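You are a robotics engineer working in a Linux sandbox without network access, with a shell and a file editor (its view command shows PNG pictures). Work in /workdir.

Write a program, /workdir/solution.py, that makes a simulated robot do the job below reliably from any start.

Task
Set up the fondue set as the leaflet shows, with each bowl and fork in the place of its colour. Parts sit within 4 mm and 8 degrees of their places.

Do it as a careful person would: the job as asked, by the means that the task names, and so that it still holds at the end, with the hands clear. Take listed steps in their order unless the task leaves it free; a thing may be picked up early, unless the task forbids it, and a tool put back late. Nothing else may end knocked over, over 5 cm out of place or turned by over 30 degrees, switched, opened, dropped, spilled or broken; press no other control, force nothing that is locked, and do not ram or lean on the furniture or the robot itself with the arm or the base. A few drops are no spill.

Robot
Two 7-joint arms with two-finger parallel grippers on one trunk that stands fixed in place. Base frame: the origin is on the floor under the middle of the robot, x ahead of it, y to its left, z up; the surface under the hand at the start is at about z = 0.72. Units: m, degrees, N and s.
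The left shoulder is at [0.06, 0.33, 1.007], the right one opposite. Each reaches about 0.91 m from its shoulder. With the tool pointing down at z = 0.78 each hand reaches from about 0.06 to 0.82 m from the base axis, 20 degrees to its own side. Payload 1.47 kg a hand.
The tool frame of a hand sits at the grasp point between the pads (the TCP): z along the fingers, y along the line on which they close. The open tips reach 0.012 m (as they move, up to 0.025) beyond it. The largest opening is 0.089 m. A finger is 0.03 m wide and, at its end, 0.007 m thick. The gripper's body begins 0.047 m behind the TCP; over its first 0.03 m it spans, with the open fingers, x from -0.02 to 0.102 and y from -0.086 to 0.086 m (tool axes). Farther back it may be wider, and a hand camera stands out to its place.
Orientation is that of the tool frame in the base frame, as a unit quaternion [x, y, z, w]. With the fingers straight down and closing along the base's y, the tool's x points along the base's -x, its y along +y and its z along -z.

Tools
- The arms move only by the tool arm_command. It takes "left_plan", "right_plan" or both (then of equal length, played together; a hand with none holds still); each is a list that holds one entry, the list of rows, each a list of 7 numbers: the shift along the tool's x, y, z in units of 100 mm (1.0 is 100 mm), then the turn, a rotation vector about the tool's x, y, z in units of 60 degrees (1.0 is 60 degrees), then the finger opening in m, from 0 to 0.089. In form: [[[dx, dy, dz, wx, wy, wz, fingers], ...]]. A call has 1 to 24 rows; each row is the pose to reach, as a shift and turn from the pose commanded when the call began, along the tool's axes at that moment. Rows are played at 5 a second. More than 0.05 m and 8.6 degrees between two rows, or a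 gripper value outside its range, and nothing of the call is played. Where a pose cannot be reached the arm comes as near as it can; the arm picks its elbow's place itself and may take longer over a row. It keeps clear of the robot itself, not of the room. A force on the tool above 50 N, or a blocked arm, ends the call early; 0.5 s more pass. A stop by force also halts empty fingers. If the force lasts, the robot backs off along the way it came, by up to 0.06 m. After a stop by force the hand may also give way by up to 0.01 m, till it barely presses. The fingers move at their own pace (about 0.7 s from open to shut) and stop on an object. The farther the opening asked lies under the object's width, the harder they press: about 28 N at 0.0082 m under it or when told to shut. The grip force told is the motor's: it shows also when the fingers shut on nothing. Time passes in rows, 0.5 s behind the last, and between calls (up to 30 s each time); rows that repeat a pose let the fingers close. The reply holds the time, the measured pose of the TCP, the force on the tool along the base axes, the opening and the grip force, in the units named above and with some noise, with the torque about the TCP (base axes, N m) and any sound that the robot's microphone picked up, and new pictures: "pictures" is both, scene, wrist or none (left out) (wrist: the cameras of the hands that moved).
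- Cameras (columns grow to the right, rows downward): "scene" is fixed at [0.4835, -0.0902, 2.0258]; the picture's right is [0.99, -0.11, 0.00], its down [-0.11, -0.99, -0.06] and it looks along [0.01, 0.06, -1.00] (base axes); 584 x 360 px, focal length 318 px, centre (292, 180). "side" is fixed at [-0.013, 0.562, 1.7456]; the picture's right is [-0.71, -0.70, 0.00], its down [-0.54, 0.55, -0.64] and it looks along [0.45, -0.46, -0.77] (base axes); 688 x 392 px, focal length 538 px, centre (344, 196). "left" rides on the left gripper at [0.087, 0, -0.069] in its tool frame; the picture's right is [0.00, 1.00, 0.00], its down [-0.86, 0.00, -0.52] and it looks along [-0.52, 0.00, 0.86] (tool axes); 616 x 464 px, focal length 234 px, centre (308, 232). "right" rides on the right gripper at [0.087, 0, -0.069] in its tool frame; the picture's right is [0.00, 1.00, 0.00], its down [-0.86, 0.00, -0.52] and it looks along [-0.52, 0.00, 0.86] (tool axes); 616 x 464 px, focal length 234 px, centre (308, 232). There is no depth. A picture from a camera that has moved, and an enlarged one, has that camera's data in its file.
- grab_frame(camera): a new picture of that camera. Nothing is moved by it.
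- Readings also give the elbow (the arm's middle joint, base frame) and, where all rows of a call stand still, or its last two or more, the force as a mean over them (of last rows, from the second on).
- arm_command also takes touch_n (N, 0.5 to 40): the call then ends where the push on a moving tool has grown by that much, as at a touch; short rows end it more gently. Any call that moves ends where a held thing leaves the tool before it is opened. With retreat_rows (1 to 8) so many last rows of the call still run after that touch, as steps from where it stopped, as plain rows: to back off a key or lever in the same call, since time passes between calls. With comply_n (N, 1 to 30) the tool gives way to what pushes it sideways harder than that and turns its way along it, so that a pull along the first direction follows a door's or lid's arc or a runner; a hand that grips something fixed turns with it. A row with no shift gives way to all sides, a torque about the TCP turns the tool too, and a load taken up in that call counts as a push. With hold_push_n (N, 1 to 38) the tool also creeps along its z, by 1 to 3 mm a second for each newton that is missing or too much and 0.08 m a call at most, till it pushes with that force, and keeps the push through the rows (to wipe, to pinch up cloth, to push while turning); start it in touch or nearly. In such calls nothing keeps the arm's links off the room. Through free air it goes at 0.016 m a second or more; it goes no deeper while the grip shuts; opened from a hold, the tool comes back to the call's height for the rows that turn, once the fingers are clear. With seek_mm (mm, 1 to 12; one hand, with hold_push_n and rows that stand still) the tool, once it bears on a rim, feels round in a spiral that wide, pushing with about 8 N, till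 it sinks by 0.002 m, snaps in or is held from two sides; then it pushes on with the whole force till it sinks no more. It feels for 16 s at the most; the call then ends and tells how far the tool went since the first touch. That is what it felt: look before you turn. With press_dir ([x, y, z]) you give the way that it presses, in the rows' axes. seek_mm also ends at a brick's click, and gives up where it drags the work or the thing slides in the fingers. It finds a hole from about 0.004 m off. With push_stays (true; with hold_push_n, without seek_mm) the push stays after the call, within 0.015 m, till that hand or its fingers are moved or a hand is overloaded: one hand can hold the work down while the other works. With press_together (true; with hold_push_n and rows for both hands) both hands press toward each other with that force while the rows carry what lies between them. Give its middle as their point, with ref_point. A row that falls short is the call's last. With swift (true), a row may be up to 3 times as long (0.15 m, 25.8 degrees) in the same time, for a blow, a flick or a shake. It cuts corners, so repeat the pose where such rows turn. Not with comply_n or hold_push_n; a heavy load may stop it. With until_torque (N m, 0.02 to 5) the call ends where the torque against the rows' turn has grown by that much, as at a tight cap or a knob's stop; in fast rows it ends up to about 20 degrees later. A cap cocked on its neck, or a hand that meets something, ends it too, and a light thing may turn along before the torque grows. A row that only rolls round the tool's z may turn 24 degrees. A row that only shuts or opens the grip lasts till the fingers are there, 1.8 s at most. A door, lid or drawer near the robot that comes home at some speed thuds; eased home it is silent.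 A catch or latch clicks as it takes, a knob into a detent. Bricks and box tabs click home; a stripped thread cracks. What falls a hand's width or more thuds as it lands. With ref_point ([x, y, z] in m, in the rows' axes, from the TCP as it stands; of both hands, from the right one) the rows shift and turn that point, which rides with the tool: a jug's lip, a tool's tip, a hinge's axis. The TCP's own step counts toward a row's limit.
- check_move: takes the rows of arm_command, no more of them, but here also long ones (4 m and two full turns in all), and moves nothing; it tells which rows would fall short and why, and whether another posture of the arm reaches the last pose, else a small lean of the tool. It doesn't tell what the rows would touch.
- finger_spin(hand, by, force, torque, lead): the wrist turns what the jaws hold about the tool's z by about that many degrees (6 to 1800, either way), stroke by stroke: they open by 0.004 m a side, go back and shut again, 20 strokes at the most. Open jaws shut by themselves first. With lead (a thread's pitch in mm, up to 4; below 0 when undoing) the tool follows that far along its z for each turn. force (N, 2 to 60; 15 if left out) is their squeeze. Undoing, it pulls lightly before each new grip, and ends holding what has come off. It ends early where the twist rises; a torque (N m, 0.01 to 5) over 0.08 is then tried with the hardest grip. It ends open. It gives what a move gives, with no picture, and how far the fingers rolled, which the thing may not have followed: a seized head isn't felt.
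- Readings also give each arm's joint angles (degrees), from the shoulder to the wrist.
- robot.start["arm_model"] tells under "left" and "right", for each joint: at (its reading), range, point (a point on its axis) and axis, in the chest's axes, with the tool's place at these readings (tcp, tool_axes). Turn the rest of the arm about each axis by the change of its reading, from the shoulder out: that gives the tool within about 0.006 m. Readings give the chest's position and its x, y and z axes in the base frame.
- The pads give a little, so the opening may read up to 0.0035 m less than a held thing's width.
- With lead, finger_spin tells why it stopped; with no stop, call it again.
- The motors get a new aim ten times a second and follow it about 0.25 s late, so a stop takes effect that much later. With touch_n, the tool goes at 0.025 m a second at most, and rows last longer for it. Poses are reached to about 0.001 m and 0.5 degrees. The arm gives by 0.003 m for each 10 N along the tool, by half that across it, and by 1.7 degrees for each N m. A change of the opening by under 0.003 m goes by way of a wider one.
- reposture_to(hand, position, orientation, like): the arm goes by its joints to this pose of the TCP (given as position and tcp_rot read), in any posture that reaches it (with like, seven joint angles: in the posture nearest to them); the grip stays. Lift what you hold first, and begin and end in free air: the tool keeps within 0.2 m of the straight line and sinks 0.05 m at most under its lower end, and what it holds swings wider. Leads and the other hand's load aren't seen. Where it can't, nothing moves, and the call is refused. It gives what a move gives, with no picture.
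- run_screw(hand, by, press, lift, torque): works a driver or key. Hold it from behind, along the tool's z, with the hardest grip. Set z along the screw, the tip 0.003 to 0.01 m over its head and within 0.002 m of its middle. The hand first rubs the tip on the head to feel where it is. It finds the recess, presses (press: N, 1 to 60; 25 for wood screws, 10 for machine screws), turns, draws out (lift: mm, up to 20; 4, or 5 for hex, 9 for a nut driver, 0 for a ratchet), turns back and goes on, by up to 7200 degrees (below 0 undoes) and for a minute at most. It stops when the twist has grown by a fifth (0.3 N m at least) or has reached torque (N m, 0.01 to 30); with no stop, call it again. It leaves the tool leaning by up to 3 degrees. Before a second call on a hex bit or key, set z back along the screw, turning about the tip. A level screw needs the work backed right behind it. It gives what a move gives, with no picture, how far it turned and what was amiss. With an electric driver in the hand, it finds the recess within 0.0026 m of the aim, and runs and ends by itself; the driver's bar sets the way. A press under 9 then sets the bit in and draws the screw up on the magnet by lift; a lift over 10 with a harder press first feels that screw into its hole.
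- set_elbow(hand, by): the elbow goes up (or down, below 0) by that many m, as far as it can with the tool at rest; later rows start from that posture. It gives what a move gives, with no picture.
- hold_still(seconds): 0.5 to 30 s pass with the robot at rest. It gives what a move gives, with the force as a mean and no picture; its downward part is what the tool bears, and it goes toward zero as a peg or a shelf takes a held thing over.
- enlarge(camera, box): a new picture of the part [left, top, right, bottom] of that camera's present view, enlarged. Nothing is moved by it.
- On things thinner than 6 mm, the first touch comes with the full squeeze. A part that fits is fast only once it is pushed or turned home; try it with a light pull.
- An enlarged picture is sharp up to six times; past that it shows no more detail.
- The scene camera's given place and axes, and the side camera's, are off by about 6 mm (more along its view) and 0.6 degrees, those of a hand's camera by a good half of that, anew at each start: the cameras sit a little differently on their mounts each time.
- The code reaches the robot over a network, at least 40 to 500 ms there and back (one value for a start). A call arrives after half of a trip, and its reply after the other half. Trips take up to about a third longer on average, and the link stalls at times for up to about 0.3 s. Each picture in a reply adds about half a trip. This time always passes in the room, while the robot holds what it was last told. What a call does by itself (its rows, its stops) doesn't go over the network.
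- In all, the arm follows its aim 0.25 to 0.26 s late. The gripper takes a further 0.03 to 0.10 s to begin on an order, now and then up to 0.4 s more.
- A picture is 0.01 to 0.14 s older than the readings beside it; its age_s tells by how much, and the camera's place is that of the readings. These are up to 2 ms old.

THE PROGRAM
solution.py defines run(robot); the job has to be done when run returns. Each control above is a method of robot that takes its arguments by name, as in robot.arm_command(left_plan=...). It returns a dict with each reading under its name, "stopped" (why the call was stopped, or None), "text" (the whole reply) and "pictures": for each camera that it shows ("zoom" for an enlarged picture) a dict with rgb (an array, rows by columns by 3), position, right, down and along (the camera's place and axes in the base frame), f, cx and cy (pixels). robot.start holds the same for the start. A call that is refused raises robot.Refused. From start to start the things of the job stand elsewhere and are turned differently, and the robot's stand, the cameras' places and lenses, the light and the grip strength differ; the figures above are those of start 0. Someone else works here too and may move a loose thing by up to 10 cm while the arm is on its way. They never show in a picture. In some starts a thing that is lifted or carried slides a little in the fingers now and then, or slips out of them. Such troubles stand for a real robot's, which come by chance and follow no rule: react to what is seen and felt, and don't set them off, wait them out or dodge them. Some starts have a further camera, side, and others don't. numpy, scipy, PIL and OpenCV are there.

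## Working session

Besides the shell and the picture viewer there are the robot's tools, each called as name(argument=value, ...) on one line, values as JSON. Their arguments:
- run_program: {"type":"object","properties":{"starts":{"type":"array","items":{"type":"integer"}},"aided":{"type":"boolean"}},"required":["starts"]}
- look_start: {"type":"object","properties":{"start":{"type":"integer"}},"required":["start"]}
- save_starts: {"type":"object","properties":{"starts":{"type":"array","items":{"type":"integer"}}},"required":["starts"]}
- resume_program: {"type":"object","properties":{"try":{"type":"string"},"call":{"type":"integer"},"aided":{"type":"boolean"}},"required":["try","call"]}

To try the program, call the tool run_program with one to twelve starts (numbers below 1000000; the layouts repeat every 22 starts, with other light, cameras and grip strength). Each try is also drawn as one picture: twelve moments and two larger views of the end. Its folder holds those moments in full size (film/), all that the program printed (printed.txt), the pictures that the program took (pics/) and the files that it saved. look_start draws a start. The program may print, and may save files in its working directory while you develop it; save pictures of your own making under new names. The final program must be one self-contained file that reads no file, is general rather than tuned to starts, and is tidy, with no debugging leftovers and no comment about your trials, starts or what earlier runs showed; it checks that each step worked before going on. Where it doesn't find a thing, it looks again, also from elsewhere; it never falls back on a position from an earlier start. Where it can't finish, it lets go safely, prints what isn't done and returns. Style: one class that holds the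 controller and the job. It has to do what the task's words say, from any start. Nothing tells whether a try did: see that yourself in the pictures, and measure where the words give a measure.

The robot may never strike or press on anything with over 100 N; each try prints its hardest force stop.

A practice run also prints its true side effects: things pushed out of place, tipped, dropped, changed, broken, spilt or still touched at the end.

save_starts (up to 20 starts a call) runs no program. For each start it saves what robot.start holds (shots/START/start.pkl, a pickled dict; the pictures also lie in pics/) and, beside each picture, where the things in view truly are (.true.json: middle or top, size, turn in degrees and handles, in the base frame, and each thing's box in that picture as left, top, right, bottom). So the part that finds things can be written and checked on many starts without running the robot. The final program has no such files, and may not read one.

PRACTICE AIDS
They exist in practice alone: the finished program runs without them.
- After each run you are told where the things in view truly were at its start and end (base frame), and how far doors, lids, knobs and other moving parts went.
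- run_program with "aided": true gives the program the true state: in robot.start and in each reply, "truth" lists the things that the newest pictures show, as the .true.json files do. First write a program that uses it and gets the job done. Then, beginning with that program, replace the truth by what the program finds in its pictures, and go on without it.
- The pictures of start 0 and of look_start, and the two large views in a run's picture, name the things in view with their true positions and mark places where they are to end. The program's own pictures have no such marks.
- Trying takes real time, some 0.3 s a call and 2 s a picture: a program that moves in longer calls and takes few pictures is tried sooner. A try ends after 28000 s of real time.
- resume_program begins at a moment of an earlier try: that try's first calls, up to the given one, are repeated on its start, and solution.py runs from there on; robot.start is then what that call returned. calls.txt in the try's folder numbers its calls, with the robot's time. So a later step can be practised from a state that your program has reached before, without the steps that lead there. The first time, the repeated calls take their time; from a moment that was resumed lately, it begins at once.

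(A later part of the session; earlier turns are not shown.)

```bash
cd /workdir; cat src/a_head.py src/b_shapes.py src/c_arm.py
```

```text
"""Sets up the fondue set as its leaflet shows.

Every thing is known by its shape. The hand cameras find the things by fitting their outlines to the
edges in the pictures; grasps and paths are planned against those shapes. Each part is measured again
before it is gripped, while it is held and after it is let go.

Poses are 4 x 4 matrices in the base frame. Shapes are written in mm, all else is in m and degrees.
"""
import contextlib
import functools
import itertools
from types import SimpleNamespace as Record

import cv2
import numpy as np
from scipy.spatial.distance import cdist
from scipy.spatial.transform import Rotation

MM = 0.001
TABLE = 0.72
UP = np.array([0.0, 0.0, 1.0])
HANDS = ('right', 'left')
WIDEST = 0.089


# ---------------------------------------------------------------- poses

def pose(at=(0, 0, 0), axes='z', angles=0.0):
    """The pose at a point, turned by Euler angles."""
    result = np.eye(4)
    result[:3, :3] = Rotation.from_euler(axes, angles, degrees=True).as_matrix()
    result[:3, 3] = at
    return result


def nudge(change):
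    """The pose made of a shift and a rotation vector in radians."""
    result = np.eye(4)
    result[:3, :3] = cv2.Rodrigues(np.array(change[3:], float))[0]
    result[:3, 3] = change[:3]
    return result


def shifted(place, by):
    result = np.array(place)
    result[..., :3, 3] += by
    return result


def apply(place, points):
    return points @ place[:3, :3].T + place[:3, 3]


def unapply(place, points):
    return (points - place[:3, 3]) @ place[:3, :3]


def between(first, second):
    """The second pose in the axes of the first."""
    return np.linalg.inv(first) @ second


def length(vectors):
    return np.sqrt(np.einsum('...i,...i', vectors, vectors))


def unit(vectors):
    return vectors / np.maximum(length(vectors), 1e-12)[..., None]


def grid(xs, ys, zs):
    """All points with these coordinates."""
    return np.stack(np.meshgrid(xs, ys, zs), -1).reshape(-1, 3)


def angle(first, second):
    return np.degrees(np.arccos(np.clip(np.einsum('...i,...i', unit(first), unit(second)), -1, 1)))


def turn_of(place):
    return np.degrees(Rotation.from_matrix(place[:3, :3]).as_rotvec())


def heading(vectors):
    return np.degrees(np.arctan2(vectors[..., 1], vectors[..., 0]))


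def wrapped(degrees, period=360):
    return (degrees + period / 2) % period - period / 2


def tool_pose(coordinates):
    """Tool poses from x, y, z, the heading of the camera's side, the fingers' lean to that side and their roll."""
    coordinates = np.asarray(coordinates, float)
    result = np.zeros(coordinates.shape[:-1] + (4, 4))
    turn = Rotation.from_euler('ZXY', coordinates[..., [3, 5, 4]] * [1, 1, -1], degrees=True)
    result[..., :3, :3] = turn.as_matrix() * [1, -1, -1]
    result[..., :3, 3] = coordinates[..., :3]
    result[..., 3, 3] = 1
    return result


def coordinates_of(tool):
    swing, roll, lean = Rotation.from_matrix(tool[:3, :3] * [1, -1, -1]).as_euler('ZXY', degrees=True)
    return np.r_[tool[:3, 3], swing, -lean, roll]


def glide(start, end, step=0.03):
    """Poses on the straight way from one pose to another, without the first."""
    turn = np.radians(turn_of(between(start, end)))
    shift = end[:3, 3] - start[:3, 3]
    count = int(max(1, np.ceil(length(shift) / step), np.ceil(np.degrees(length(turn)) / 7)))
    return [shifted(start @ nudge(np.r_[0, 0, 0, turn * part]), shift * part)
            for part in np.arange(1, count + 1) / count]


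# ---------------------------------------------------------------- solids

def block(low, high, corner=0, place=np.eye(4)):
    """A box between two corners; its upright edges are rounded by corner."""
    low, high = np.minimum(low, high) * MM, np.maximum(low, high) * MM
    half = (high - low) / 2
    return Record(place=place @ pose((low + high) / 2), half=half, reach=length(half), corner=corner * MM, profile=None)


def turned(profile, place=np.eye(4)):
    """A solid of revolution about z from its (radius, height) outline, which runs outward from below."""
    profile = np.array(profile, float) * MM
    middle = (profile[:, 1].min() + profile[:, 1].max()) / 2
    profile[:, 1] -= middle
    half = profile.max(axis=0)[[0, 0, 1]]
    cell, border = 0.2 * MM, 30 * MM
    corner = np.array([-half[0] - border, -half[2] - border])
    columns, rows = np.ceil(-2 * corner / cell).astype(int)
    inside = np.zeros((rows, columns), np.uint8)
    for side in (1, -1):
        cv2.fillPoly(inside, [np.round((profile * [side, 1] - corner) / cell).astype(np.int32)], 1)
    field = cv2.distanceTransform(1 - inside, cv2.DIST_L2, 5) - cv2.distanceTransform(inside, cv2.DIST_L2, 5)
    return Record(place=place @ pose((0, 0, middle)), half=half, reach=np.hypot(half[0], half[2]), profile=profile,
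                  field=(field + 1) * cell, cell=cell, origin=corner)


def rod(radius, height, place=np.eye(4)):
    return turned([(0, 0), (radius, 0), (radius, height), (0, height)], place)


def distance_to(solid, points):
    """Signed distances of points, given in the solid's own axes."""
    if solid.profile is None:
        beyond = np.abs(points) - solid.half
        return length(np.maximum(beyond, 0)) + np.minimum(beyond.max(axis=-1), 0)
    cells = (np.stack([np.hypot(points[..., 0], points[..., 1]), points[..., 2]], -1) - solid.origin) / solid.cell
    within = np.clip(cells, 0, np.array(solid.field.shape[::-1]) - 1)
    index = (within + 0.5).astype(int)
    return solid.field[index[..., 1], index[..., 0]] + length(cells - within) * solid.cell


def hides(solid, points, eye, margin):
    """Which of the points the solid, grown by the margin, hides from the eye; all in the solid's own axes."""
    rays = eye - points
    with np.errstate(divide='ignore', invalid='ignore'):
        low, high = (-solid.half - margin - points) / rays, (solid.half + margin - points) / rays
    enter = np.maximum(np.fmin(low, high).max(axis=1), 0)
    leave = np.minimum(np.fmax(low, high).min(axis=1), 1)
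    hit = enter < leave
    if solid.profile is not None and hit.any():
        steps = np.linspace(enter[hit], leave[hit], 40, axis=1)
        hit[hit] = (distance_to(solid, points[hit, None] + steps[..., None] * rays[hit, None]) < margin).any(axis=1)
    return hit


def circle(radius, centre, spacing):
    """Points of a level circle with their tangents."""
    turns = np.linspace(0, 2 * np.pi, max(12, int(2 * np.pi * radius / spacing)), endpoint=False)
    outward = np.c_[np.cos(turns), np.sin(turns), 0 * turns]
    return outward * radius + centre, np.cross(UP, outward)


def line(start, end, spacing):
    """Points of a line with their tangents."""
    count = int(round(length(end - start) / spacing))
    parts = (np.arange(count) + 0.5) / max(count, 1)
    return start + parts[:, None] * (end - start), np.tile(unit(end - start), (count, 1))


def edges_of(solid, eye, spacing):
    """The creases and contours of a solid as seen from the eye, as pieces of points and tangents."""
    if solid.profile is None:
        for axis, first, second in itertools.product(range(2 if solid.corner else 3), (-1, 1), (-1, 1)):
            along = np.eye(3)[axis] * (solid.half[axis] - solid.corner)
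            middle = np.roll([0, first, second], axis) * solid.half
            yield line(middle - along, middle + along, spacing)
        return
    corners = solid.profile
    sides = np.roll(corners, -1, axis=0) - corners
    normals = unit(sides[:, ::-1] * [1, -1])
    for (radius, height), side, normal, earlier in zip(corners, sides, normals, np.roll(normals, 1, axis=0)):
        if radius > 0:
            points, tangents = circle(radius, UP * height, spacing)
            facing = [np.einsum('ij,ij->i', np.c_[points[:, :2] / radius * n[0], np.full(len(points), n[1])],
                                eye - points) > 0 for n in (earlier, normal)]
            convex = earlier[0] * normal[1] - earlier[1] * normal[0] > 0
            shown = (facing[0] != facing[1]) & convex | facing[0] & facing[1] & (angle(earlier, normal) > 70)
            yield points[shown], tangents[shown]
        if normal[0] > 0.1:
            cosine = (radius - normal[1] * (eye[2] - height) / normal[0]) / max(np.hypot(*eye[:2]), 1e-9)
            for turn in np.arccos(cosine) * np.array([-1, 1]) + np.arctan2(eye[1], eye[0]) if abs(cosine) < 1 else ():
                plane = np.array([[np.cos(turn), np.sin(turn), 0], UP])
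                yield line(np.array([radius, height]) @ plane, (np.array([radius, height]) + side) @ plane, spacing)


def skin_of(solid, spacing):
    """Points spread over the surface of a solid, in the axes of the thing that it belongs to."""
    if solid.profile is None:
        ticks = [np.linspace(-half, half, int(np.ceil(2 * half / spacing)) + 1) for half in solid.half]
        points = grid(*ticks)
        return apply(solid.place, points[np.isclose(np.abs(points), solid.half).any(axis=1)])
    rings = [corner for start, end in zip(solid.profile[:-1], solid.profile[1:])
             for corner in np.linspace(start, end, int(np.ceil(length(end - start) / spacing)), endpoint=False)]
    points = np.vstack([circle(radius, UP * height, spacing)[0] for radius, height in rings if radius])
    return apply(solid.place, points)


def shape(*solids, holes=(), lines=(), painted=0.5, bare=-1):
    """A thing's shape: its solids, its holes' rims as (x, y, z, radius) and the lines drawn on it.

    Above the height bare, at least the painted share of what shows has the thing's colour."""
    skin = np.vstack([skin_of(solid, min(0.012, max(0.005, solid.reach / 8))) for solid in solids])
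    middle, coat = (skin.min(axis=0) + skin.max(axis=0)) / 2, skin[skin[:, 2] > bare * MM]
    thickness = np.median(np.ptp(skin, axis=0))
    return Record(solids=solids, drawn=solids, holes=np.reshape(holes, (-1, 4)) * MM,
                  lines=np.reshape(lines, (-1, 2, 3)) * MM, painted=painted, coat=coat[::len(coat) // 150 + 1],
                  skin=skin, middle=middle, reach=length(skin - middle).max(), radius=length(skin[:, :2]).max(),
                  thickness=thickness, slender=thickness < 0.02)


def off_axis(whole):
    """A round shape of which only that shows which is off its axis."""
    return Record(**{**vars(whole), 'drawn': whole.solids[1:], 'holes': whole.holes[whole.holes[:, :2].any(axis=1)],
                     'coat': skin_of(whole.solids[-1], 0.008), 'painted': 0.5})


def placed(thing, place):
    """A copy of a thing at another pose."""
    return Record(**{**vars(thing), 'pose': place})


def middle_of(thing):
    return apply(thing.pose, thing.shape.middle)


def skin_at(thing):
    return apply(thing.pose, thing.shape.skin)

# ---------------------------------------------------------------- the set

PLACE_COLOURS = ('red', 'yellow', 'green', 'blue')
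LEG_HOLES = [(47 * np.cos(turn), 47 * np.sin(turn)) for turn in np.radians([90, 210, 330])]
BOWL_RECESSES = [(-112, -42), (-112, 42), (112, 42), (112, -42)]
RAIL_HOLES = [(-72, 105), (-24, 105), (24, 105), (72, 105)]
RACK_LEGS = [(-105, -75), (-50, -75), (5, -75)]
RACK_FORKS = [(120, -75), (120, -25), (120, 25), (120, 75)]
SHEET = pose(axes='y', angles=31)
PANELS = ([((0, -201, z), (0, 201, z)) for z in (7, 92, 179, 265)]
          + [((0, y, 92), (0, y, 265)) for y in (-100, 0)] + [((0, y, 7), (0, y, 265)) for y in (-201, 100, 201)]
          + [((0, y, 20), (0, y, 76)) for y in (-84, -168)] * 3 + [((0, -86, z), (0, -166, z)) for z in (18, 77)] * 3)
TINES = np.array([(2, 0, 24), (3.4, 0, 19.5), (2.7, 0, 0), (1.9, 0, 0), (1.15, 0, 18)]) * MM
TINES = np.vstack([TINES, TINES[::-1] * [-1, 1, 1]])
WICK = grid(np.linspace(-3, 3, 13), np.linspace(-3, 3, 13), 17) * MM


def bores(centres, height, radius):
    """The rims of chamfered holes."""
    return [(*centre, height - 1 + chamfer, radius + chamfer) for centre in centres for chamfer in (0, 1)]


SHAPES = {
    'board': shape(block((-150, -85, 0), (150, 125, 24), 20), block((-110, 93, 104), (110, 117, 118), 5),
                   *(rod(5, 80, pose((x * MM, 0.105, 0.024))) for x in (-100, 100)),
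                   holes=bores([(0, 0)], 24, 23) + bores(LEG_HOLES, 24, 6.3) + bores(BOWL_RECESSES, 24, 21)
                   + bores(RAIL_HOLES, 118, 4.6)),
    'rack': shape(block((-135, -110, 0), (145, 110, 8)), block((-125, -89, 8), (25, -61, 26), 3),
                  block((108, -99, 99), (132, 99, 112), 2),
                  *(block((108, side * 91, 8), (132, side * 99, 99)) for side in (-1, 1))),
    'tray': shape(block((-140, -130, 0), (140, 130, 8)),
                  *(block((16, y - 3, 8), (127, y + 3, 20)) for y in (89.5, 34)),
                  *(block((31, y - 3, 8), (112, y + 3, 16)) for y in (-36, -96))),
    'leaflet': shape(block((0, -210, -3), (1, 210, 297), place=SHEET), lines=apply(SHEET, np.array(PANELS))),
    'cup': shape(turned([(0, 0), (21.5, 0), (22.5, 1), (22.5, 24), (20.5, 24), (19.5, 23), (19.5, 16), (0, 16)]),
                 holes=bores([(0, 0)], 24, 19.5)),
    'tea light': shape(turned([(0, 0), (18.3, 0), (19, 0.7), (19, 15.3), (18.3, 16), (0, 16)]),
                       holes=[(0, 0, 16, 18.3)]),
    'leg': shape(turned([(0, 0), (5, 0), (6, 1), (6, 67), (5, 68), (3.8, 68), (3.8, 74.3), (1.8, 76.3), (0, 76.3)]),
                 painted=0.3),
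    'ring': shape(turned([(36, 0), (59, 0), (59, 8), (37, 8), (36, 7), (36, 0)]),
                  holes=bores([(0, 0)], 8, 36) + [(*at, 8, 5) for at in LEG_HOLES]),
    'bowl': shape(turned([(0, 0), (19.5, 0), (20.5, 1), (20.5, 12), (27, 20), (28, 42.5), (24.3, 42.5), (24, 23),
                          (17, 14.5), (0, 14.5)]), holes=[(0, 0, 14.5, 17)], painted=0.4),
    'fork': shape(turned([(0, 24), (2, 24), (2, 70), (3, 70), (4.2, 72), (4.2, 86), (6.5, 86), (6.5, 153.5),
                          (4, 156), (0, 156)]), block((-3.3, -0.7, 0), (3.3, 0.7, 24)), bare=90),
    'pot': shape(turned([(0, 0), (33, 0), (34, 1), (34, 6), (39, 6), (46, 11), (55, 30), (55, 60), (51, 60), (51, 30),
                         (43, 14), (0, 14)]),
                 turned([(0, 55), (9, 55), (9, 88), (10.5, 114), (8, 118), (0, 118)], pose((0, 0, 0.0446), 'x', 90)),
                 holes=[(0, 0, 14, 43)], painted=0.08),
    'lid': shape(turned([(0, 0), (49.5, 0), (50.5, 1), (50.5, 8), (56, 8), (56, 12), (35, 17), (8, 19), (8, 23),
                         (13, 27), (13, 39), (10, 42), (0, 42)]), painted=0.4),
}


# The leaflet's steps in order: each part, its colour and its seat. A seat is the thing that carries the part
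# and where the part's foot sits in it; the board's y points to its rail.
STEPS = ([('cup', 'grey', 'board', (0, 0, 12)), ('tea light', 'grey', 'cup', (0, 0, 16))]
         + [('leg', 'black', 'board', (*at, 12)) for at in LEG_HOLES] + [('ring', 'grey', 'board', (0, 0, 80))]
         + [('bowl', colour, 'board', (*at, 12)) for colour, at in zip(PLACE_COLOURS, BOWL_RECESSES)][::-1]
         + [('fork', colour, 'board', (*at, 32)) for colour, at in zip(PLACE_COLOURS, RAIL_HOLES)][::-1]
         + [('pot', 'red', 'ring', (0, 0, 2)), ('lid', 'red', 'pot', (0, 0, 52))])
RACK_SEATS = {'leg': [(*at, 10) for at in RACK_LEGS], 'fork': [(*at, 26) for at in RACK_FORKS]}
LOOKALIKES = {'cup': 'tea light', 'tea light': 'cup'}
FLAT_SPOTS = {'rack': [(x, y, 8) for x in (-70, 0) for y in (0, 55)], 'tray': [(-70, y, 8) for y in (-65, 0, 65)]}


def grip(width, low, high, radius=0, cost=0.0, lying=False):
    """A way to hold a part: across its axis, or on its wall at a radius, with the pads between two heights.

    Some serve only to move a part that lies on its side."""
    return Record(width=width * MM, low=low * MM, high=high * MM, radius=radius * MM, cost=cost, lying=lying)


def kind(depth, period, cover, *grips):
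    """A kind of part: how deep it sinks into its seat, after which turn it looks the same (0 if it is round),
    which later part covers it, and its grips."""
    return Record(depth=depth * MM, period=period, cover=cover, grips=grips)


KINDS = {
    'cup': kind(12, 0, 'tea light', grip(45, 13.5, 24)),
    'tea light': kind(8, 0, 'ring', grip(38, 8.5, 16)),
    'leg': kind(12, 0, 'ring', grip(12, 40, 68), grip(12, 22, 55, lying=True), grip(12, -12, 21, lying=True)),
    'ring': kind(8, 120, 'pot', grip(25, -1, 8, 46.5)),
    'bowl': kind(12, 0, None, grip(55.5, 23, 42), grip(9, 28, 42, 22.3, cost=1.5)),
    'fork': kind(86, 180, None, grip(13, 120, 154), grip(13, 80, 113, lying=True), grip(4, 34, 67, cost=3, lying=True)),
    'pot': kind(6, 360, 'lid', grip(6, 36, 60, 51.7)),
    'lid': kind(8, 0, None, grip(26, 23, 39)),
}

# ---------------------------------------------------------------- the robot's build

UPPER_ARM, FOREARM, WRIST = (0.0525, 0.293), (0.0775, 0.3425), (0.076, 0.247)
PAD_WIDTH = 0.033
PALM = (block((-24, -53, -47), (31, 53, -85)), block((-34, -51, -85), (37, 51, -152)),
        block((-57, -17, -83), (-30, 17, -118)), rod(40, 150, pose((0, 0, -0.30))))
CAMERA_MOUNT = (block((-13, -13, -13), (13, 13, 13), place=pose((0.094, 0, -0.083), 'y', -31)),
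                block((-36, -4, -4), (36, 4, 4), place=pose((0.064, 0, -0.104), 'y', -33)))
PALM_SKIN = np.vstack([skin_of(solid, 0.012) for solid in PALM + CAMERA_MOUNT])


def fingertip(opening):
    """How far the fingertips reach beyond the TCP."""
    return 0.012 - 0.042 + np.sqrt(0.055 ** 2 - (0.0355 - (WIDEST - opening) / 2) ** 2)


@functools.lru_cache(maxsize=None)
def fingers(opening_mm):
    """The solids and the skin of both fingers with their links, in the tool's axes."""
    face, tip, knuckle = opening_mm / 2, fingertip(opening_mm * MM) / MM, 55 + 0.38 * opening_mm
    solids = []
    for side in (-1, 1):
        solids += [block((-16.5, side * face, tip), (16.5, side * (face + 7), tip - 41)),
                   block((-9, side * (face + 7), tip - 8), (9, side * (face + 14), tip - 41)),
                   block((-16, side * (face + 2), tip - 41), (16, side * (face + 20), -47)),
                   block((-8, side * (face + 20), tip - 46), (8, side * (face + 34), -60)),
                   block((-8, side * (face + 20), tip - 56), (8, side * knuckle, -85))]
    return solids, np.vstack([skin_of(solid, 0.008) for solid in solids])


def arm_posture(shoulder, tools):
    """The joint angles, wrist, elbow and stretch of an arm that reaches the tool poses with its elbow on top."""
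    upper, fore = np.hypot(*UPPER_ARM), np.hypot(*FOREARM)
    along, flange = tools[:, :3, 2], tools[:, :3, 3] - WRIST[1] * tools[:, :3, 2] - shoulder
    forearm = unit((tools[:, :3, 3] - shoulder) * [1, 1, 0])
    for _ in range(6):
        wrist = flange + WRIST[0] * np.cross(unit(np.cross(forearm, along)), along)
        stretch = length(wrist)
        bend = np.arccos(np.clip((stretch ** 2 - upper ** 2 - fore ** 2) / (2 * upper * fore), -1, 1))
        swing = np.arctan2(wrist[:, 1], wrist[:, 0])
        rise = (np.arctan2(np.hypot(wrist[:, 0], wrist[:, 1]), wrist[:, 2])
                - np.arctan2(fore * np.sin(bend), upper + fore * np.cos(bend)))
        slope = rise + bend + np.arctan2(*FOREARM)
        forearm = np.c_[np.cos(swing) * np.sin(slope), np.sin(swing) * np.sin(slope), np.cos(slope)]
    hand = Rotation.from_euler('ZY', np.c_[swing, slope]).inv().as_matrix() @ tools[:, :3, :3] * [-1, -1, 1]
    lift = rise - np.arctan2(*UPPER_ARM)
    joints = np.degrees(np.c_[swing, lift, 0 * swing, slope - lift, np.arctan2(hand[:, 1, 2], hand[:, 0, 2]),
                              np.arccos(np.clip(hand[:, 2, 2], -1, 1)), np.arctan2(hand[:, 2, 1], -hand[:, 2, 0])])
    if shoulder[1] > 0:
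        joints[:, ::2] *= -1
    elbow = upper * np.c_[np.cos(swing) * np.sin(rise), np.sin(swing) * np.sin(rise), np.cos(rise)]
    return Record(joints=joints, wrist=wrist + shoulder, elbow=elbow + shoulder, stretch=stretch,
                  outward=length(wrist[:, :2]))


def strain(posture, spare=0.0):
    """How near postures are to the arm's limits: 0 when at ease, infinite beyond them."""
    joints = np.abs(posture.joints)
    near = np.maximum(0, [(posture.stretch - 0.59) / 0.052, (0.2 - posture.outward) / 0.07, (joints[:, 3] - 155) / 17,
                          (joints[:, 4] - 50) / 50, (35 - joints[:, 5]) / 22, (joints[:, 5] - 130) / 30,
                          (joints[:, 6] - 110) / 45])
    return np.where(near.max(axis=0) > 1 + spare, np.inf, (near ** 2).sum(axis=0))
```

```bash
cd /workdir; cat src/d_sight.py
```

```text
# ---------------------------------------------------------------- seeing

# Hue range (degrees) and least saturation of each colour.
COLOURS = {'red': (-25, 10, 0.38), 'yellow': (30, 65, 0.45), 'green': (75, 175, 0.2), 'blue': (200, 250, 0.33)}
# How far a fit may shift (m) and turn (radians) a thing from where it was expected, about the base axes.
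FLAT = np.array([0.03, 0.03, 1e-5, 1e-5, 1e-5, 0.2])
PROPPED = np.array([0.03, 0.03, 0.008, 0.02, 0.02, 0.2])
SHIFTED = np.array([0.001, 0.001, 1e-5, 1e-5, 1e-5, 1e-5])
RESTING = np.array([0.03, 0.03, 0.0002, 0.002, 0.002, 0.3])
LEVEL = np.array([0.03, 0.03, 0.004, 0.003, 0.003, 0.3])
LOOSE = np.array([0.03, 0.03, 0.004, 0.12, 0.12, 0.3])
SEATED = np.array([0.002, 0.002, 0.004, 0.004, 0.004, 0.01])
SPUN = np.array([1e-5, 1e-5, 1e-5, 1e-5, 1e-5, 0.3])
FALLEN = np.array([0.03, 0.03, 0.03, 0.25, 0.25, 0.25])
# The same for a camera on its mount.
MOUNT_PLAY = np.array([0.004, 0.004, 0.008, 0.007, 0.007, 0.007])


def make_view(picture, hand, body):
    """A picture prepared for fitting. The body is the hand that took it, as a thing that hides others."""
    rgb = np.float32(picture['rgb'])
    smooth = cv2.GaussianBlur(rgb, (0, 0), 1.0)
    hue, saturation, value = cv2.split(cv2.cvtColor(smooth, cv2.COLOR_RGB2HSV))
    paints = {name: ((hue - low) % 360 < high - low) & (saturation > least)
              for name, (low, high, least) in COLOURS.items()}
    paints['grey'] = (saturation < 0.22) | (np.abs(hue - 230) < 45) & (saturation < 0.5)
    paints['black'] = value < 0.45 * np.percentile(value[::4, ::4], 90)
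    camera = camera_pose(picture)
    return Record(hand=hand, body=body, given=camera, camera=camera, f=picture['f'], size=np.array(rgb.shape[1::-1]),
                  centre=np.array([picture['cx'], picture['cy']]) - 0.5, paints=paints,
                  slopes=[cv2.Sobel(smooth, -1, across, 1 - across, scale=1 / 8) for across in (1, 0)],
                  light=cv2.blur(rgb.mean(axis=2), (7, 7)) + 25)


def camera_pose(picture):
    result = shifted(np.eye(4), picture['position'])
    result[:3, :3] = Rotation.from_matrix(np.c_[picture['right'], picture['down'], picture['along']]).as_matrix()
    return result


def project(view, points):
    local = unapply(view.camera, points)
    return local[..., :2] / np.maximum(local[..., 2:], 0.01) * view.f + view.centre


def within(view, pixels, border=3):
    return ((pixels > border) & (pixels < view.size - 1 - border)).all(axis=-1)


def sample(image, pixels, method=cv2.INTER_LINEAR):
    return cv2.remap(image, np.float32(pixels), None, method, borderMode=cv2.BORDER_REPLICATE)


def unhidden(points, eye, thing, others):
    """Which points of a thing are hidden from the eye neither by itself nor by the others."""
    shown = np.ones(len(points), bool)
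    middle = middle_of(thing)
    for other in [thing, *(other for other in others if other is not thing)]:
        for solid in other.shape.solids:
            place = other.pose @ solid.place
            along = np.clip((place[:3, 3] - middle) @ unit(eye - middle), 0, length(eye - middle))
            if length(middle + along * unit(eye - middle) - place[:3, 3]) < solid.reach + thing.shape.reach:
                shown[shown] = ~hides(solid, unapply(place, points[shown]), unapply(place, eye),
                                      -1.2 * MM if other is thing else 1.5 * MM)
    return shown


def outline(thing, eye, spacing, others=()):
    """The points of a thing's edges that show from the eye, with their tangents."""
    pieces = [(thing.pose, circle(hole[3], hole[:3], spacing / 2)) for hole in thing.shape.holes]
    pieces += [(thing.pose, line(*ends, spacing)) for ends in thing.shape.lines]
    for solid in thing.shape.drawn:
        place = thing.pose @ solid.place
        pieces += [(place, piece) for piece in edges_of(solid, unapply(place, eye), spacing)]
    points = np.vstack([apply(place, piece[0]) for place, piece in pieces])
    tangents = np.vstack([piece[1] @ place[:3, :3].T for place, piece in pieces])
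    shown = unhidden(points, eye, thing, others)
    return points[shown], tangents[shown]


def surface(thing, eye, others=()):
    """Some points of a thing's coloured surface that show from the eye."""
    points = apply(thing.pose, thing.shape.coat)
    return points[unhidden(points, eye, thing, others)]


def shares_of(points, eye, spacing):
    """How much each point of an outline counts: the less, the more of them crowd together as seen from the eye."""
    rays = np.float32(unit(points - eye) * length(points - eye).mean() / spacing)
    return 2.5 / np.exp(-0.5 * cdist(rays, rays, 'sqeuclidean')).sum(axis=1)


def normals_of(view, points, tangents):
    return unit(project(view, points + 0.1 * MM * tangents) - project(view, points))[:, ::-1] * [1, -1]


def edge_matches(view, thing, others, reach):
    """For each point of a thing's outline: the picture's edges across it, and how it moves with the thing."""
    eye = view.camera[:3, 3]
    grain = length(middle_of(thing) - eye) / view.f
    spacing = max(2 * grain, thing.shape.reach / 35)
    points, tangents = outline(thing, eye, spacing, [view.body, *others])
    shown = within(view, project(view, points))
    if shown.sum() < 12:
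        return None
    points, tangents = points[shown], tangents[shown]
    pixels, normals = project(view, points), normals_of(view, points, tangents)
    steps = np.arange(-int(reach / grain) - 3, int(reach / grain) + 4)
    probes = pixels[:, None] + steps[:, None] * normals[:, None]
    across, down = (sample(slope, probes) for slope in view.slopes)
    cosine, sine = normals.T[:, :, None, None]
    right_way, wrong_way = length(across * cosine + down * sine), length(across * sine - down * cosine)
    before, here, after = right_way[:, :-2], right_way[:, 1:-1], right_way[:, 2:]
    contrast = (np.maximum(right_way - 1.5 * wrong_way, 0) / sample(view.light, probes))[:, 1:-1] ** 2
    local = unapply(view.camera, points)
    sideways = np.c_[normals, -np.einsum('ij,ij->i', normals, local[:, :2]) / local[:, 2]]
    size = local[:, 2:] / view.f
    return Record(points=points, normals=sideways @ view.camera[:3, :3].T, grain=size, spacing=spacing,
                  offsets=(steps[1:-1] + (before - after) / np.minimum(2 * (before - 2 * here + after), -1e-6)) * size,
                  strengths=((here >= before) & (here > after)) * contrast / (contrast + 0.035 ** 2))


def levers(match, frame):
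    """How far a shift and turn about the frame's axes moves each point across its edge."""
    normals = match.normals @ frame[:3, :3]
    return np.c_[normals, np.cross(unapply(frame, match.points), normals)]


def fit(thing, views, others, play, reach=0.008, frame=None, first_change=np.zeros(6), mounts=None):
    """Moves a thing onto its edges in the views, within its play about the frame's axes.

    Given the corrections of the hands' camera mounts, it improves them too."""
    frame = pose(middle_of(thing)) if frame is None else frame
    start = between(frame, thing.pose)
    stiffness = 1 / np.r_[play, np.tile(MOUNT_PLAY if mounts else 1e-6 * MOUNT_PLAY, 2)] ** 2
    total = np.r_[first_change, np.zeros(12)]
    thing.pose = frame @ nudge(first_change) @ start
    first_mounts = dict(mounts or {})
    for width in (reach, reach / 2.5, 1.2 * MM):
        matches = {index: match for index, view in enumerate(views)
                   if (match := edge_matches(view, thing, others, width))}
        for index, match in matches.items():
            match.levers = np.zeros((len(match.points), 18))
            match.levers[:, :6] = levers(match, shifted(frame, frame[:3, :3] @ total[:3]))
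            first = 6 + 6 * HANDS.index(views[index].hand)
            match.levers[:, first:first + 6] = -levers(match, views[index].camera)
        change = np.zeros(18)
        for spread in np.geomspace(width / 2, width / 6, 6):
            normal, pull = np.diag(stiffness), -stiffness * total
            for index, match in matches.items():
                misses = match.offsets - (match.levers @ change)[:, None]
                likely = match.strengths * np.exp(-0.5 * (misses / np.maximum(spread, 0.7 * match.grain)) ** 2)
                weights = likely / (likely.sum(axis=1, keepdims=True) + 0.1) / (0.4 * MM + 1.5 * match.grain) ** 2
                normal += match.levers.T @ (match.levers * weights.sum(axis=1, keepdims=True))
                pull += match.levers.T @ (weights * match.offsets).sum(axis=1)
            change = np.linalg.solve(normal, pull)
        total += change
        thing.pose = frame @ nudge(total[:6]) @ start
        for view in views if mounts else ():
            first = 6 + 6 * HANDS.index(view.hand)
            mounts[view.hand] = first_mounts[view.hand] @ nudge(total[first:first + 6])
            view.camera = view.given @ mounts[view.hand]


def paint_share(thing, views, others):
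    """How well the views show the thing's colour where it is thought to be, from 0 to 1."""
    if not thing.colour:
        return 1.0
    hits = []
    for view in views:
        pixels = project(view, surface(thing, view.camera[:3, 3], [view.body, *others]))
        columns, rows = np.round(pixels[within(view, pixels)]).astype(int).T
        hits += list(view.paints[thing.colour][rows, columns])
    return min(1.0, np.mean(hits) / thing.shape.painted) if hits else 0.0


def edge_maps(view, tolerance, faint=0.05):
    """For eight directions, how strong an edge of that direction lies within the tolerance of each pixel."""
    across, down = view.slopes
    kernel = cv2.getStructuringElement(cv2.MORPH_ELLIPSE, (2 * tolerance + 1,) * 2)
    slopes = [length(across * np.cos(turn) + down * np.sin(turn)) for turn in np.float32(np.arange(8) * np.pi / 8)]
    contrasts = [(np.maximum(slopes[index] - 2 * slopes[index - 4], 0) / view.light) ** 2 for index in range(8)]
    return np.array([cv2.dilate(contrast / (contrast + faint ** 2), kernel) for contrast in contrasts])


def cover_of(view, things):
    """The pixels of a view that the things take up."""
    covered = np.zeros(view.light.shape, np.uint8)
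    for thing, solid in ((thing, solid) for thing in things for solid in thing.shape.solids):
        pixels = np.clip(project(view, apply(thing.pose, skin_of(solid, 0.05))), -5000, 5000)
        cv2.fillConvexPoly(covered, cv2.convexHull(pixels.astype(np.int32)), 1)
    return cv2.dilate(covered, np.ones((7, 7), np.uint8)) > 0


def unexplained(view, things):
    """A copy of a view without the edges of the things."""
    eye, kept = view.camera[:3, 3], np.ones(view.light.shape, np.float32)
    for thing in things:
        if within(view, project(view, skin_at(thing))).any():
            grain = length(middle_of(thing) - eye) / view.f
            for pixel in np.clip(project(view, outline(thing, eye, 2 * grain, things)[0]), -99, 9999):
                cv2.circle(kept, np.round(pixel).astype(int).tolist(), int(2.5 + MM / grain), 0.15, -1)
    return Record(**{**vars(view), 'slopes': [slope * kept[..., None] for slope in view.slopes]})


def likely_poses(thing, view, others, stances, centre, radius):
    """The poses that explain a view best, of stances shifted to all points within the radius of the centre."""
    eye, step = view.camera[:3, 3], max(2.5 * MM, thing.shape.thickness / (40 if len(thing.shape.lines) else 20))
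    scale, spacing = view.f / length(centre - eye), max(step, thing.shape.reach / 12)
    taken = cover_of(view, [other for other in others if thing.kind not in KINDS or other.kind == 'leaflet'])
    maps = edge_maps(view, int(np.ceil(0.5 * step * scale))) * np.where(taken, np.float32(0.3), np.float32(1))
    paint = np.float32(view.paints[thing.colour] if thing.colour else np.ones_like(view.light))
    promising = cv2.blur(paint, (int(max(0.03, 1.3 * thing.shape.thickness) * scale),) * 2) > 0.15 * thing.shape.painted
    count = min(15, int(radius / step) + 1)
    ticks, side = np.arange(-count, count + 1) * step, (2 * count + 1) * step
    shifts = grid(ticks, ticks, 0)
    tiles = np.arange(-round(radius / side), round(radius / side) + 1) * side
    coloured = np.array([apply(stance, thing.shape.coat).mean(axis=0) for stance in stances])
    found = []
    for tile in grid(tiles + centre[0], tiles + centre[1], 0):
        inside = shifts[length((tile + shifts - centre)[:, :2]) <= radius + step]
        for stance, worthwhile in zip(stances, lookup(view, promising[None], 0, tile + coloured, inside).T):
            trial, spots = placed(thing, shifted(stance, tile)), inside[worthwhile]
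            if not len(spots) or end_on(trial, view):
                continue
            points, tangents = outline(trial, eye, spacing)
            directions = np.round(heading(normals_of(view, points, tangents)) / 22.5).astype(int) % 8
            shares = shares_of(points, eye, spacing)
            scores = lookup(view, maps, directions, points, spots) @ shares / (shares.sum() + 2)
            if thing.colour:
                painted = lookup(view, paint[None], 0, surface(trial, eye), spots).mean(axis=1)
                scores *= np.minimum(1, painted / thing.shape.painted)
            for _ in range(2):
                best = np.argmax(scores)
                found.append((scores[best], shifted(trial.pose, spots[best])))
                scores[length(spots - spots[best]) < 4 * step] = 0
    return found


def lookup(view, maps, layers, points, shifts):
    """What the maps hold under the points, for each shift of them."""
    local = np.float32(unapply(view.camera, points)) + np.float32(shifts @ view.camera[:3, :3])[:, None]
    scale = np.float32(view.f) / np.maximum(local[..., 2], np.float32(0.01))
    columns, rows = (np.int32(local[..., axis] * scale + np.float32(view.centre[axis] + 0.5)) for axis in (0, 1))
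    inside = (columns >= 0) & (columns < view.size[0]) & (rows >= 0) & (rows < view.size[1])
    return maps[layers, rows * inside, columns * inside] * inside


def support(thing, views, others):
    """How much of a thing's outline lies on edges in the views, and how much of it shows."""
    sums = np.zeros(2)
    for view in views:
        if match := edge_matches(view, thing, others, 1.2 * MM):
            on_edge = (match.strengths * (np.abs(match.offsets) < 0.4 * MM + match.grain)).max(axis=1)
            shares = shares_of(match.points, view.camera[:3, 3], match.spacing)
            sums += shares @ on_edge, shares.sum()
    return sums


def wick_evidence(thing, views, others):
    """How strongly the views speak for a tea light's wick being where it is thought to be, or against it."""
    evidence = 0.0
    for view in views if thing.kind == 'tea light' else ():
        points = apply(thing.pose, WICK)
        pixels = project(view, points)
        if within(view, pixels).all() and unhidden(points, view.camera[:3, 3], thing, [view.body, *others]).all():
            slopes = np.hypot(*(length(sample(slope, pixels[None])) for slope in view.slopes))
            evidence += 40 * np.clip((slopes / sample(view.light, pixels[None])).max() / 0.04 - 1, -1, 1)
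    return evidence


def end_on(thing, view):
    return thing.shape.slender and angle(view.camera[:3, 3] - middle_of(thing), thing.pose[:3, 2]) < 14


def showing(thing, views):
    """The views that show enough of a thing, and a slender one from its side."""
    return [view for view in views if not end_on(thing, view)
            and within(view, project(view, skin_at(thing))).mean() > 0.5 - thing.shape.reach]


def changes(rises=(0,), about_x=(0,), about_y=(0,)):
    """All ways to combine rises with turns (degrees) about x or about y, as shifts and rotation vectors."""
    turns = {(turn, 0) for turn in about_x} | {(0, turn) for turn in about_y}
    return [np.r_[0, 0, rise, np.radians(turn), 0] for rise in rises for turn in sorted(turns)]


LEANING = changes(about_x=(0, -10, 10), about_y=(-10, 10))
# A held part is fast, has slid, or has also turned between the pads: the play, starts and reach of each fit.
SLIPS = [(np.array([0.0012, 0.0007, 0.0015, 0.01, 0.008, 0.02]), changes(), 0.004),
         (np.array([0.0012, 0.0007, 0.006, 0.01, 0.008, 0.02]), changes((0.005, -0.004, -0.009, -0.016)), 0.006),
         (np.array([0.003, 0.0007, 0.006, 0.02, 0.1, 0.03]),
          changes((0, -0.009), about_y=(0, -10, 10, -22, 22, -38, 38)), 0.008)]


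def surest(findings):
    return max(findings, key=lambda found: found.sure)


def fittest(findings):
    return max(findings, key=lambda found: found.evidence)


def plainest(*findings):
    """The first of the findings, unless a later and less likely one explains the views clearly better."""
    return findings[np.argmax([(found.evidence - 2 * rank) / (1 + 0.1 * rank) for rank, found in enumerate(findings)])]


def refine(thing, views, others, play, starts=changes(), reach=0.008, frame=None):
    """A copy of a thing fitted to the views from each of the starts, as it fits best.

    It is sure by the share of its outline that lies on edges, and its evidence is the amount of that outline."""
    frame = pose(middle_of(thing)) if frame is None else frame
    findings = [placed(thing, thing.pose) for _ in starts]
    for found, start in zip(findings, starts):
        fit(found, views, others, play, reach, frame, start)
        change = between(frame, found.pose) @ between(thing.pose, frame)
        surprise = ((np.r_[change[:3, 3], np.radians(turn_of(change))] / play) ** 2).sum()
        belief = paint_share(found, views, others) * np.exp(-0.01 * min(surprise, 15))
        on_edge, shown = support(found, views, others)
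        found.sure, found.evidence = belief * on_edge / (shown + 8), belief * on_edge - 0.3 * shown
    return fittest(findings)


def settle(part, views, others):
    """A copy of a part at rest fitted to close views. It rests squarely on its support unless it clearly leans."""
    if part.base and part.shape.slender:
        return plainest(*(refine(part, views, others, SEATED, changes([rise]), 0.005) for rise in (0, 0.011)))
    tilt, pivot = angle(part.pose[:3, 2], UP), pose(middle_of(part))
    turn = unit(np.cross(part.pose[:3, 2], UP)) * np.radians(wrapped(tilt, 90))
    square = placed(part, pivot @ nudge(np.r_[0, 0, 0, turn]) @ between(pivot, part.pose))
    gap = 0 if part.base else np.clip(free_room(skin_at(square), others, 0.01), -0.01, 0.01)
    found = plainest(refine(placed(part, shifted(square.pose, -gap * UP)), views, others, RESTING),
                     refine(square, views, others, LEVEL), refine(part, views, others, LOOSE, LEANING))
    return best_spun(best_flipped(found, views, others) if tilt > 30 or part.shape.slender else found, views, others)


def best_spun(found, views, others):
    """A found part, turned about its axis till its handle or holes fit best."""
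    if found.shape.slender or not KINDS[found.kind].period:
        return found
    detail = Record(**{**vars(found), 'shape': off_axis(found.shape)})
    trials = [placed(detail, found.pose @ pose(angles=spin)) for spin in range(0, KINDS[found.kind].period, 8)]
    findings = [refine(trial, views, others, SPUN, reach=0.006, frame=found.pose) for trial in trials]
    return placed(found, plainest(findings[0], fittest(findings)).pose)


def tines_outline(place, eye):
    """The points of a fork's tines that show as edges from the eye, with their tangents."""
    eye = unapply(place, eye)
    front = np.array([0, np.sign(eye[1]) * 0.7 * MM, 0])
    pieces = [line(start + face * front, end + face * front, 0.3 * MM) for start, end in zip(TINES[:-1], TINES[1:])
              for face in (1, -1) if face == 1 or np.cross([0, 1, 0], start - end) @ (eye - start) > 0]
    points, tangents = map(np.vstack, zip(*pieces))
    return apply(place, points), tangents @ place[:3, :3].T


def tines_scores(fork, view, spins):
    """How well a fork's tines lie on the edges in a close view, for each of the spins about its axis."""
    eye, maps = view.camera[:3, 3], edge_maps(view, 0, 0.02)
    ticks = np.arange(-3 * MM, 3 * MM, length(fork.pose[:3, 3] - eye) / view.f)
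    shifts = grid(ticks, ticks, 0) @ view.camera[:3, :3].T
    scores = []
    for spin in spins:
        points, tangents = tines_outline(fork.pose @ pose(angles=spin), eye)
        directions = np.round(heading(normals_of(view, points, tangents)) / 22.5).astype(int) % 8
        shares = shares_of(points, eye, 0.3 * MM)
        scores.append((lookup(view, maps, directions, points, shifts) @ shares).max() / (shares.sum() + 30))
    return np.array(scores)


def best_flipped(found, views, others):
    """A found part as it is or end for end, whichever fits better. The ring is the same either way."""
    if found.kind == 'ring':
        return found
    ends = [2 * found.shape.middle[2] - pin for pin in ((0, 0.008) if found.kind == 'leg' else (0,))]
    flipped = [placed(found, found.pose @ pose(end * UP, 'y', 180)) for end in ends]
    findings = [refine(trial, views, others, LOOSE, reach=0.004) for trial in (found, *flipped)]
    return max(findings, key=lambda trial: trial.evidence + wick_evidence(trial, views, others))


def is_mistaken(found, views, others):
    """Whether a part that looks much like a found one fits better in its place."""
    if found.kind not in LOOKALIKES:
        return False
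    rival = Record(**{**vars(found), 'kind': LOOKALIKES[found.kind], 'shape': SHAPES[LOOKALIKES[found.kind]]})
    rival.pose = found.pose @ pose(found.shape.middle - rival.shape.middle)
    return refine(rival, showing(found, views), others, LOOSE, LEANING).evidence > found.evidence


def locate(thing, views, others, stances, centre, radius):
    """Searches the views for a thing in any of the stances. Gives copies of it where it may be."""
    likely = sorted((entry for view in views for entry in likely_poses(thing, view, others, stances, centre, radius)),
                    key=lambda entry: -entry[0])
    play = LOOSE if thing.kind in KINDS else PROPPED if thing.kind == 'leaflet' else FLAT
    starts = LEANING if thing.kind in KINDS else changes()
    findings, tried = [], []
    for score, place in likely[:150]:
        trial, marks = placed(thing, place), apply(place, thing.shape.skin[::40])
        if len(tried) == 6 or findings and score < 0.7 * surest(findings).sure:
            break
        if not crowded(trial, others) and all(length(marks - old).max() > 0.2 * thing.shape.thickness for old in tried):
            tried.append(marks)
            found = refine(trial, showing(trial, views), others, play, starts, max(0.008, thing.shape.thickness / 12))
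            findings += [] if crowded(found, others) else [found]
    return findings


def crowded(thing, others):
    """Whether a thing would share its room with another, other than by sitting in its own seat."""
    middle = middle_of(thing)
    for other in others:
        slab = other.shape.solids[0]
        if other.name == thing.carrier and length(unapply(other.pose, thing.pose[:3, 3]) / MM - thing.seat) < 3:
            continue
        if (other.kind in KINDS) == (thing.kind in KINDS):
            if length(middle_of(other) - middle) < 0.6 * min(thing.shape.thickness, other.shape.thickness):
                return True
        elif thing.kind in KINDS and distance_to(slab, unapply(other.pose @ slab.place, middle)) < -0.003:
            return True
    return False
```

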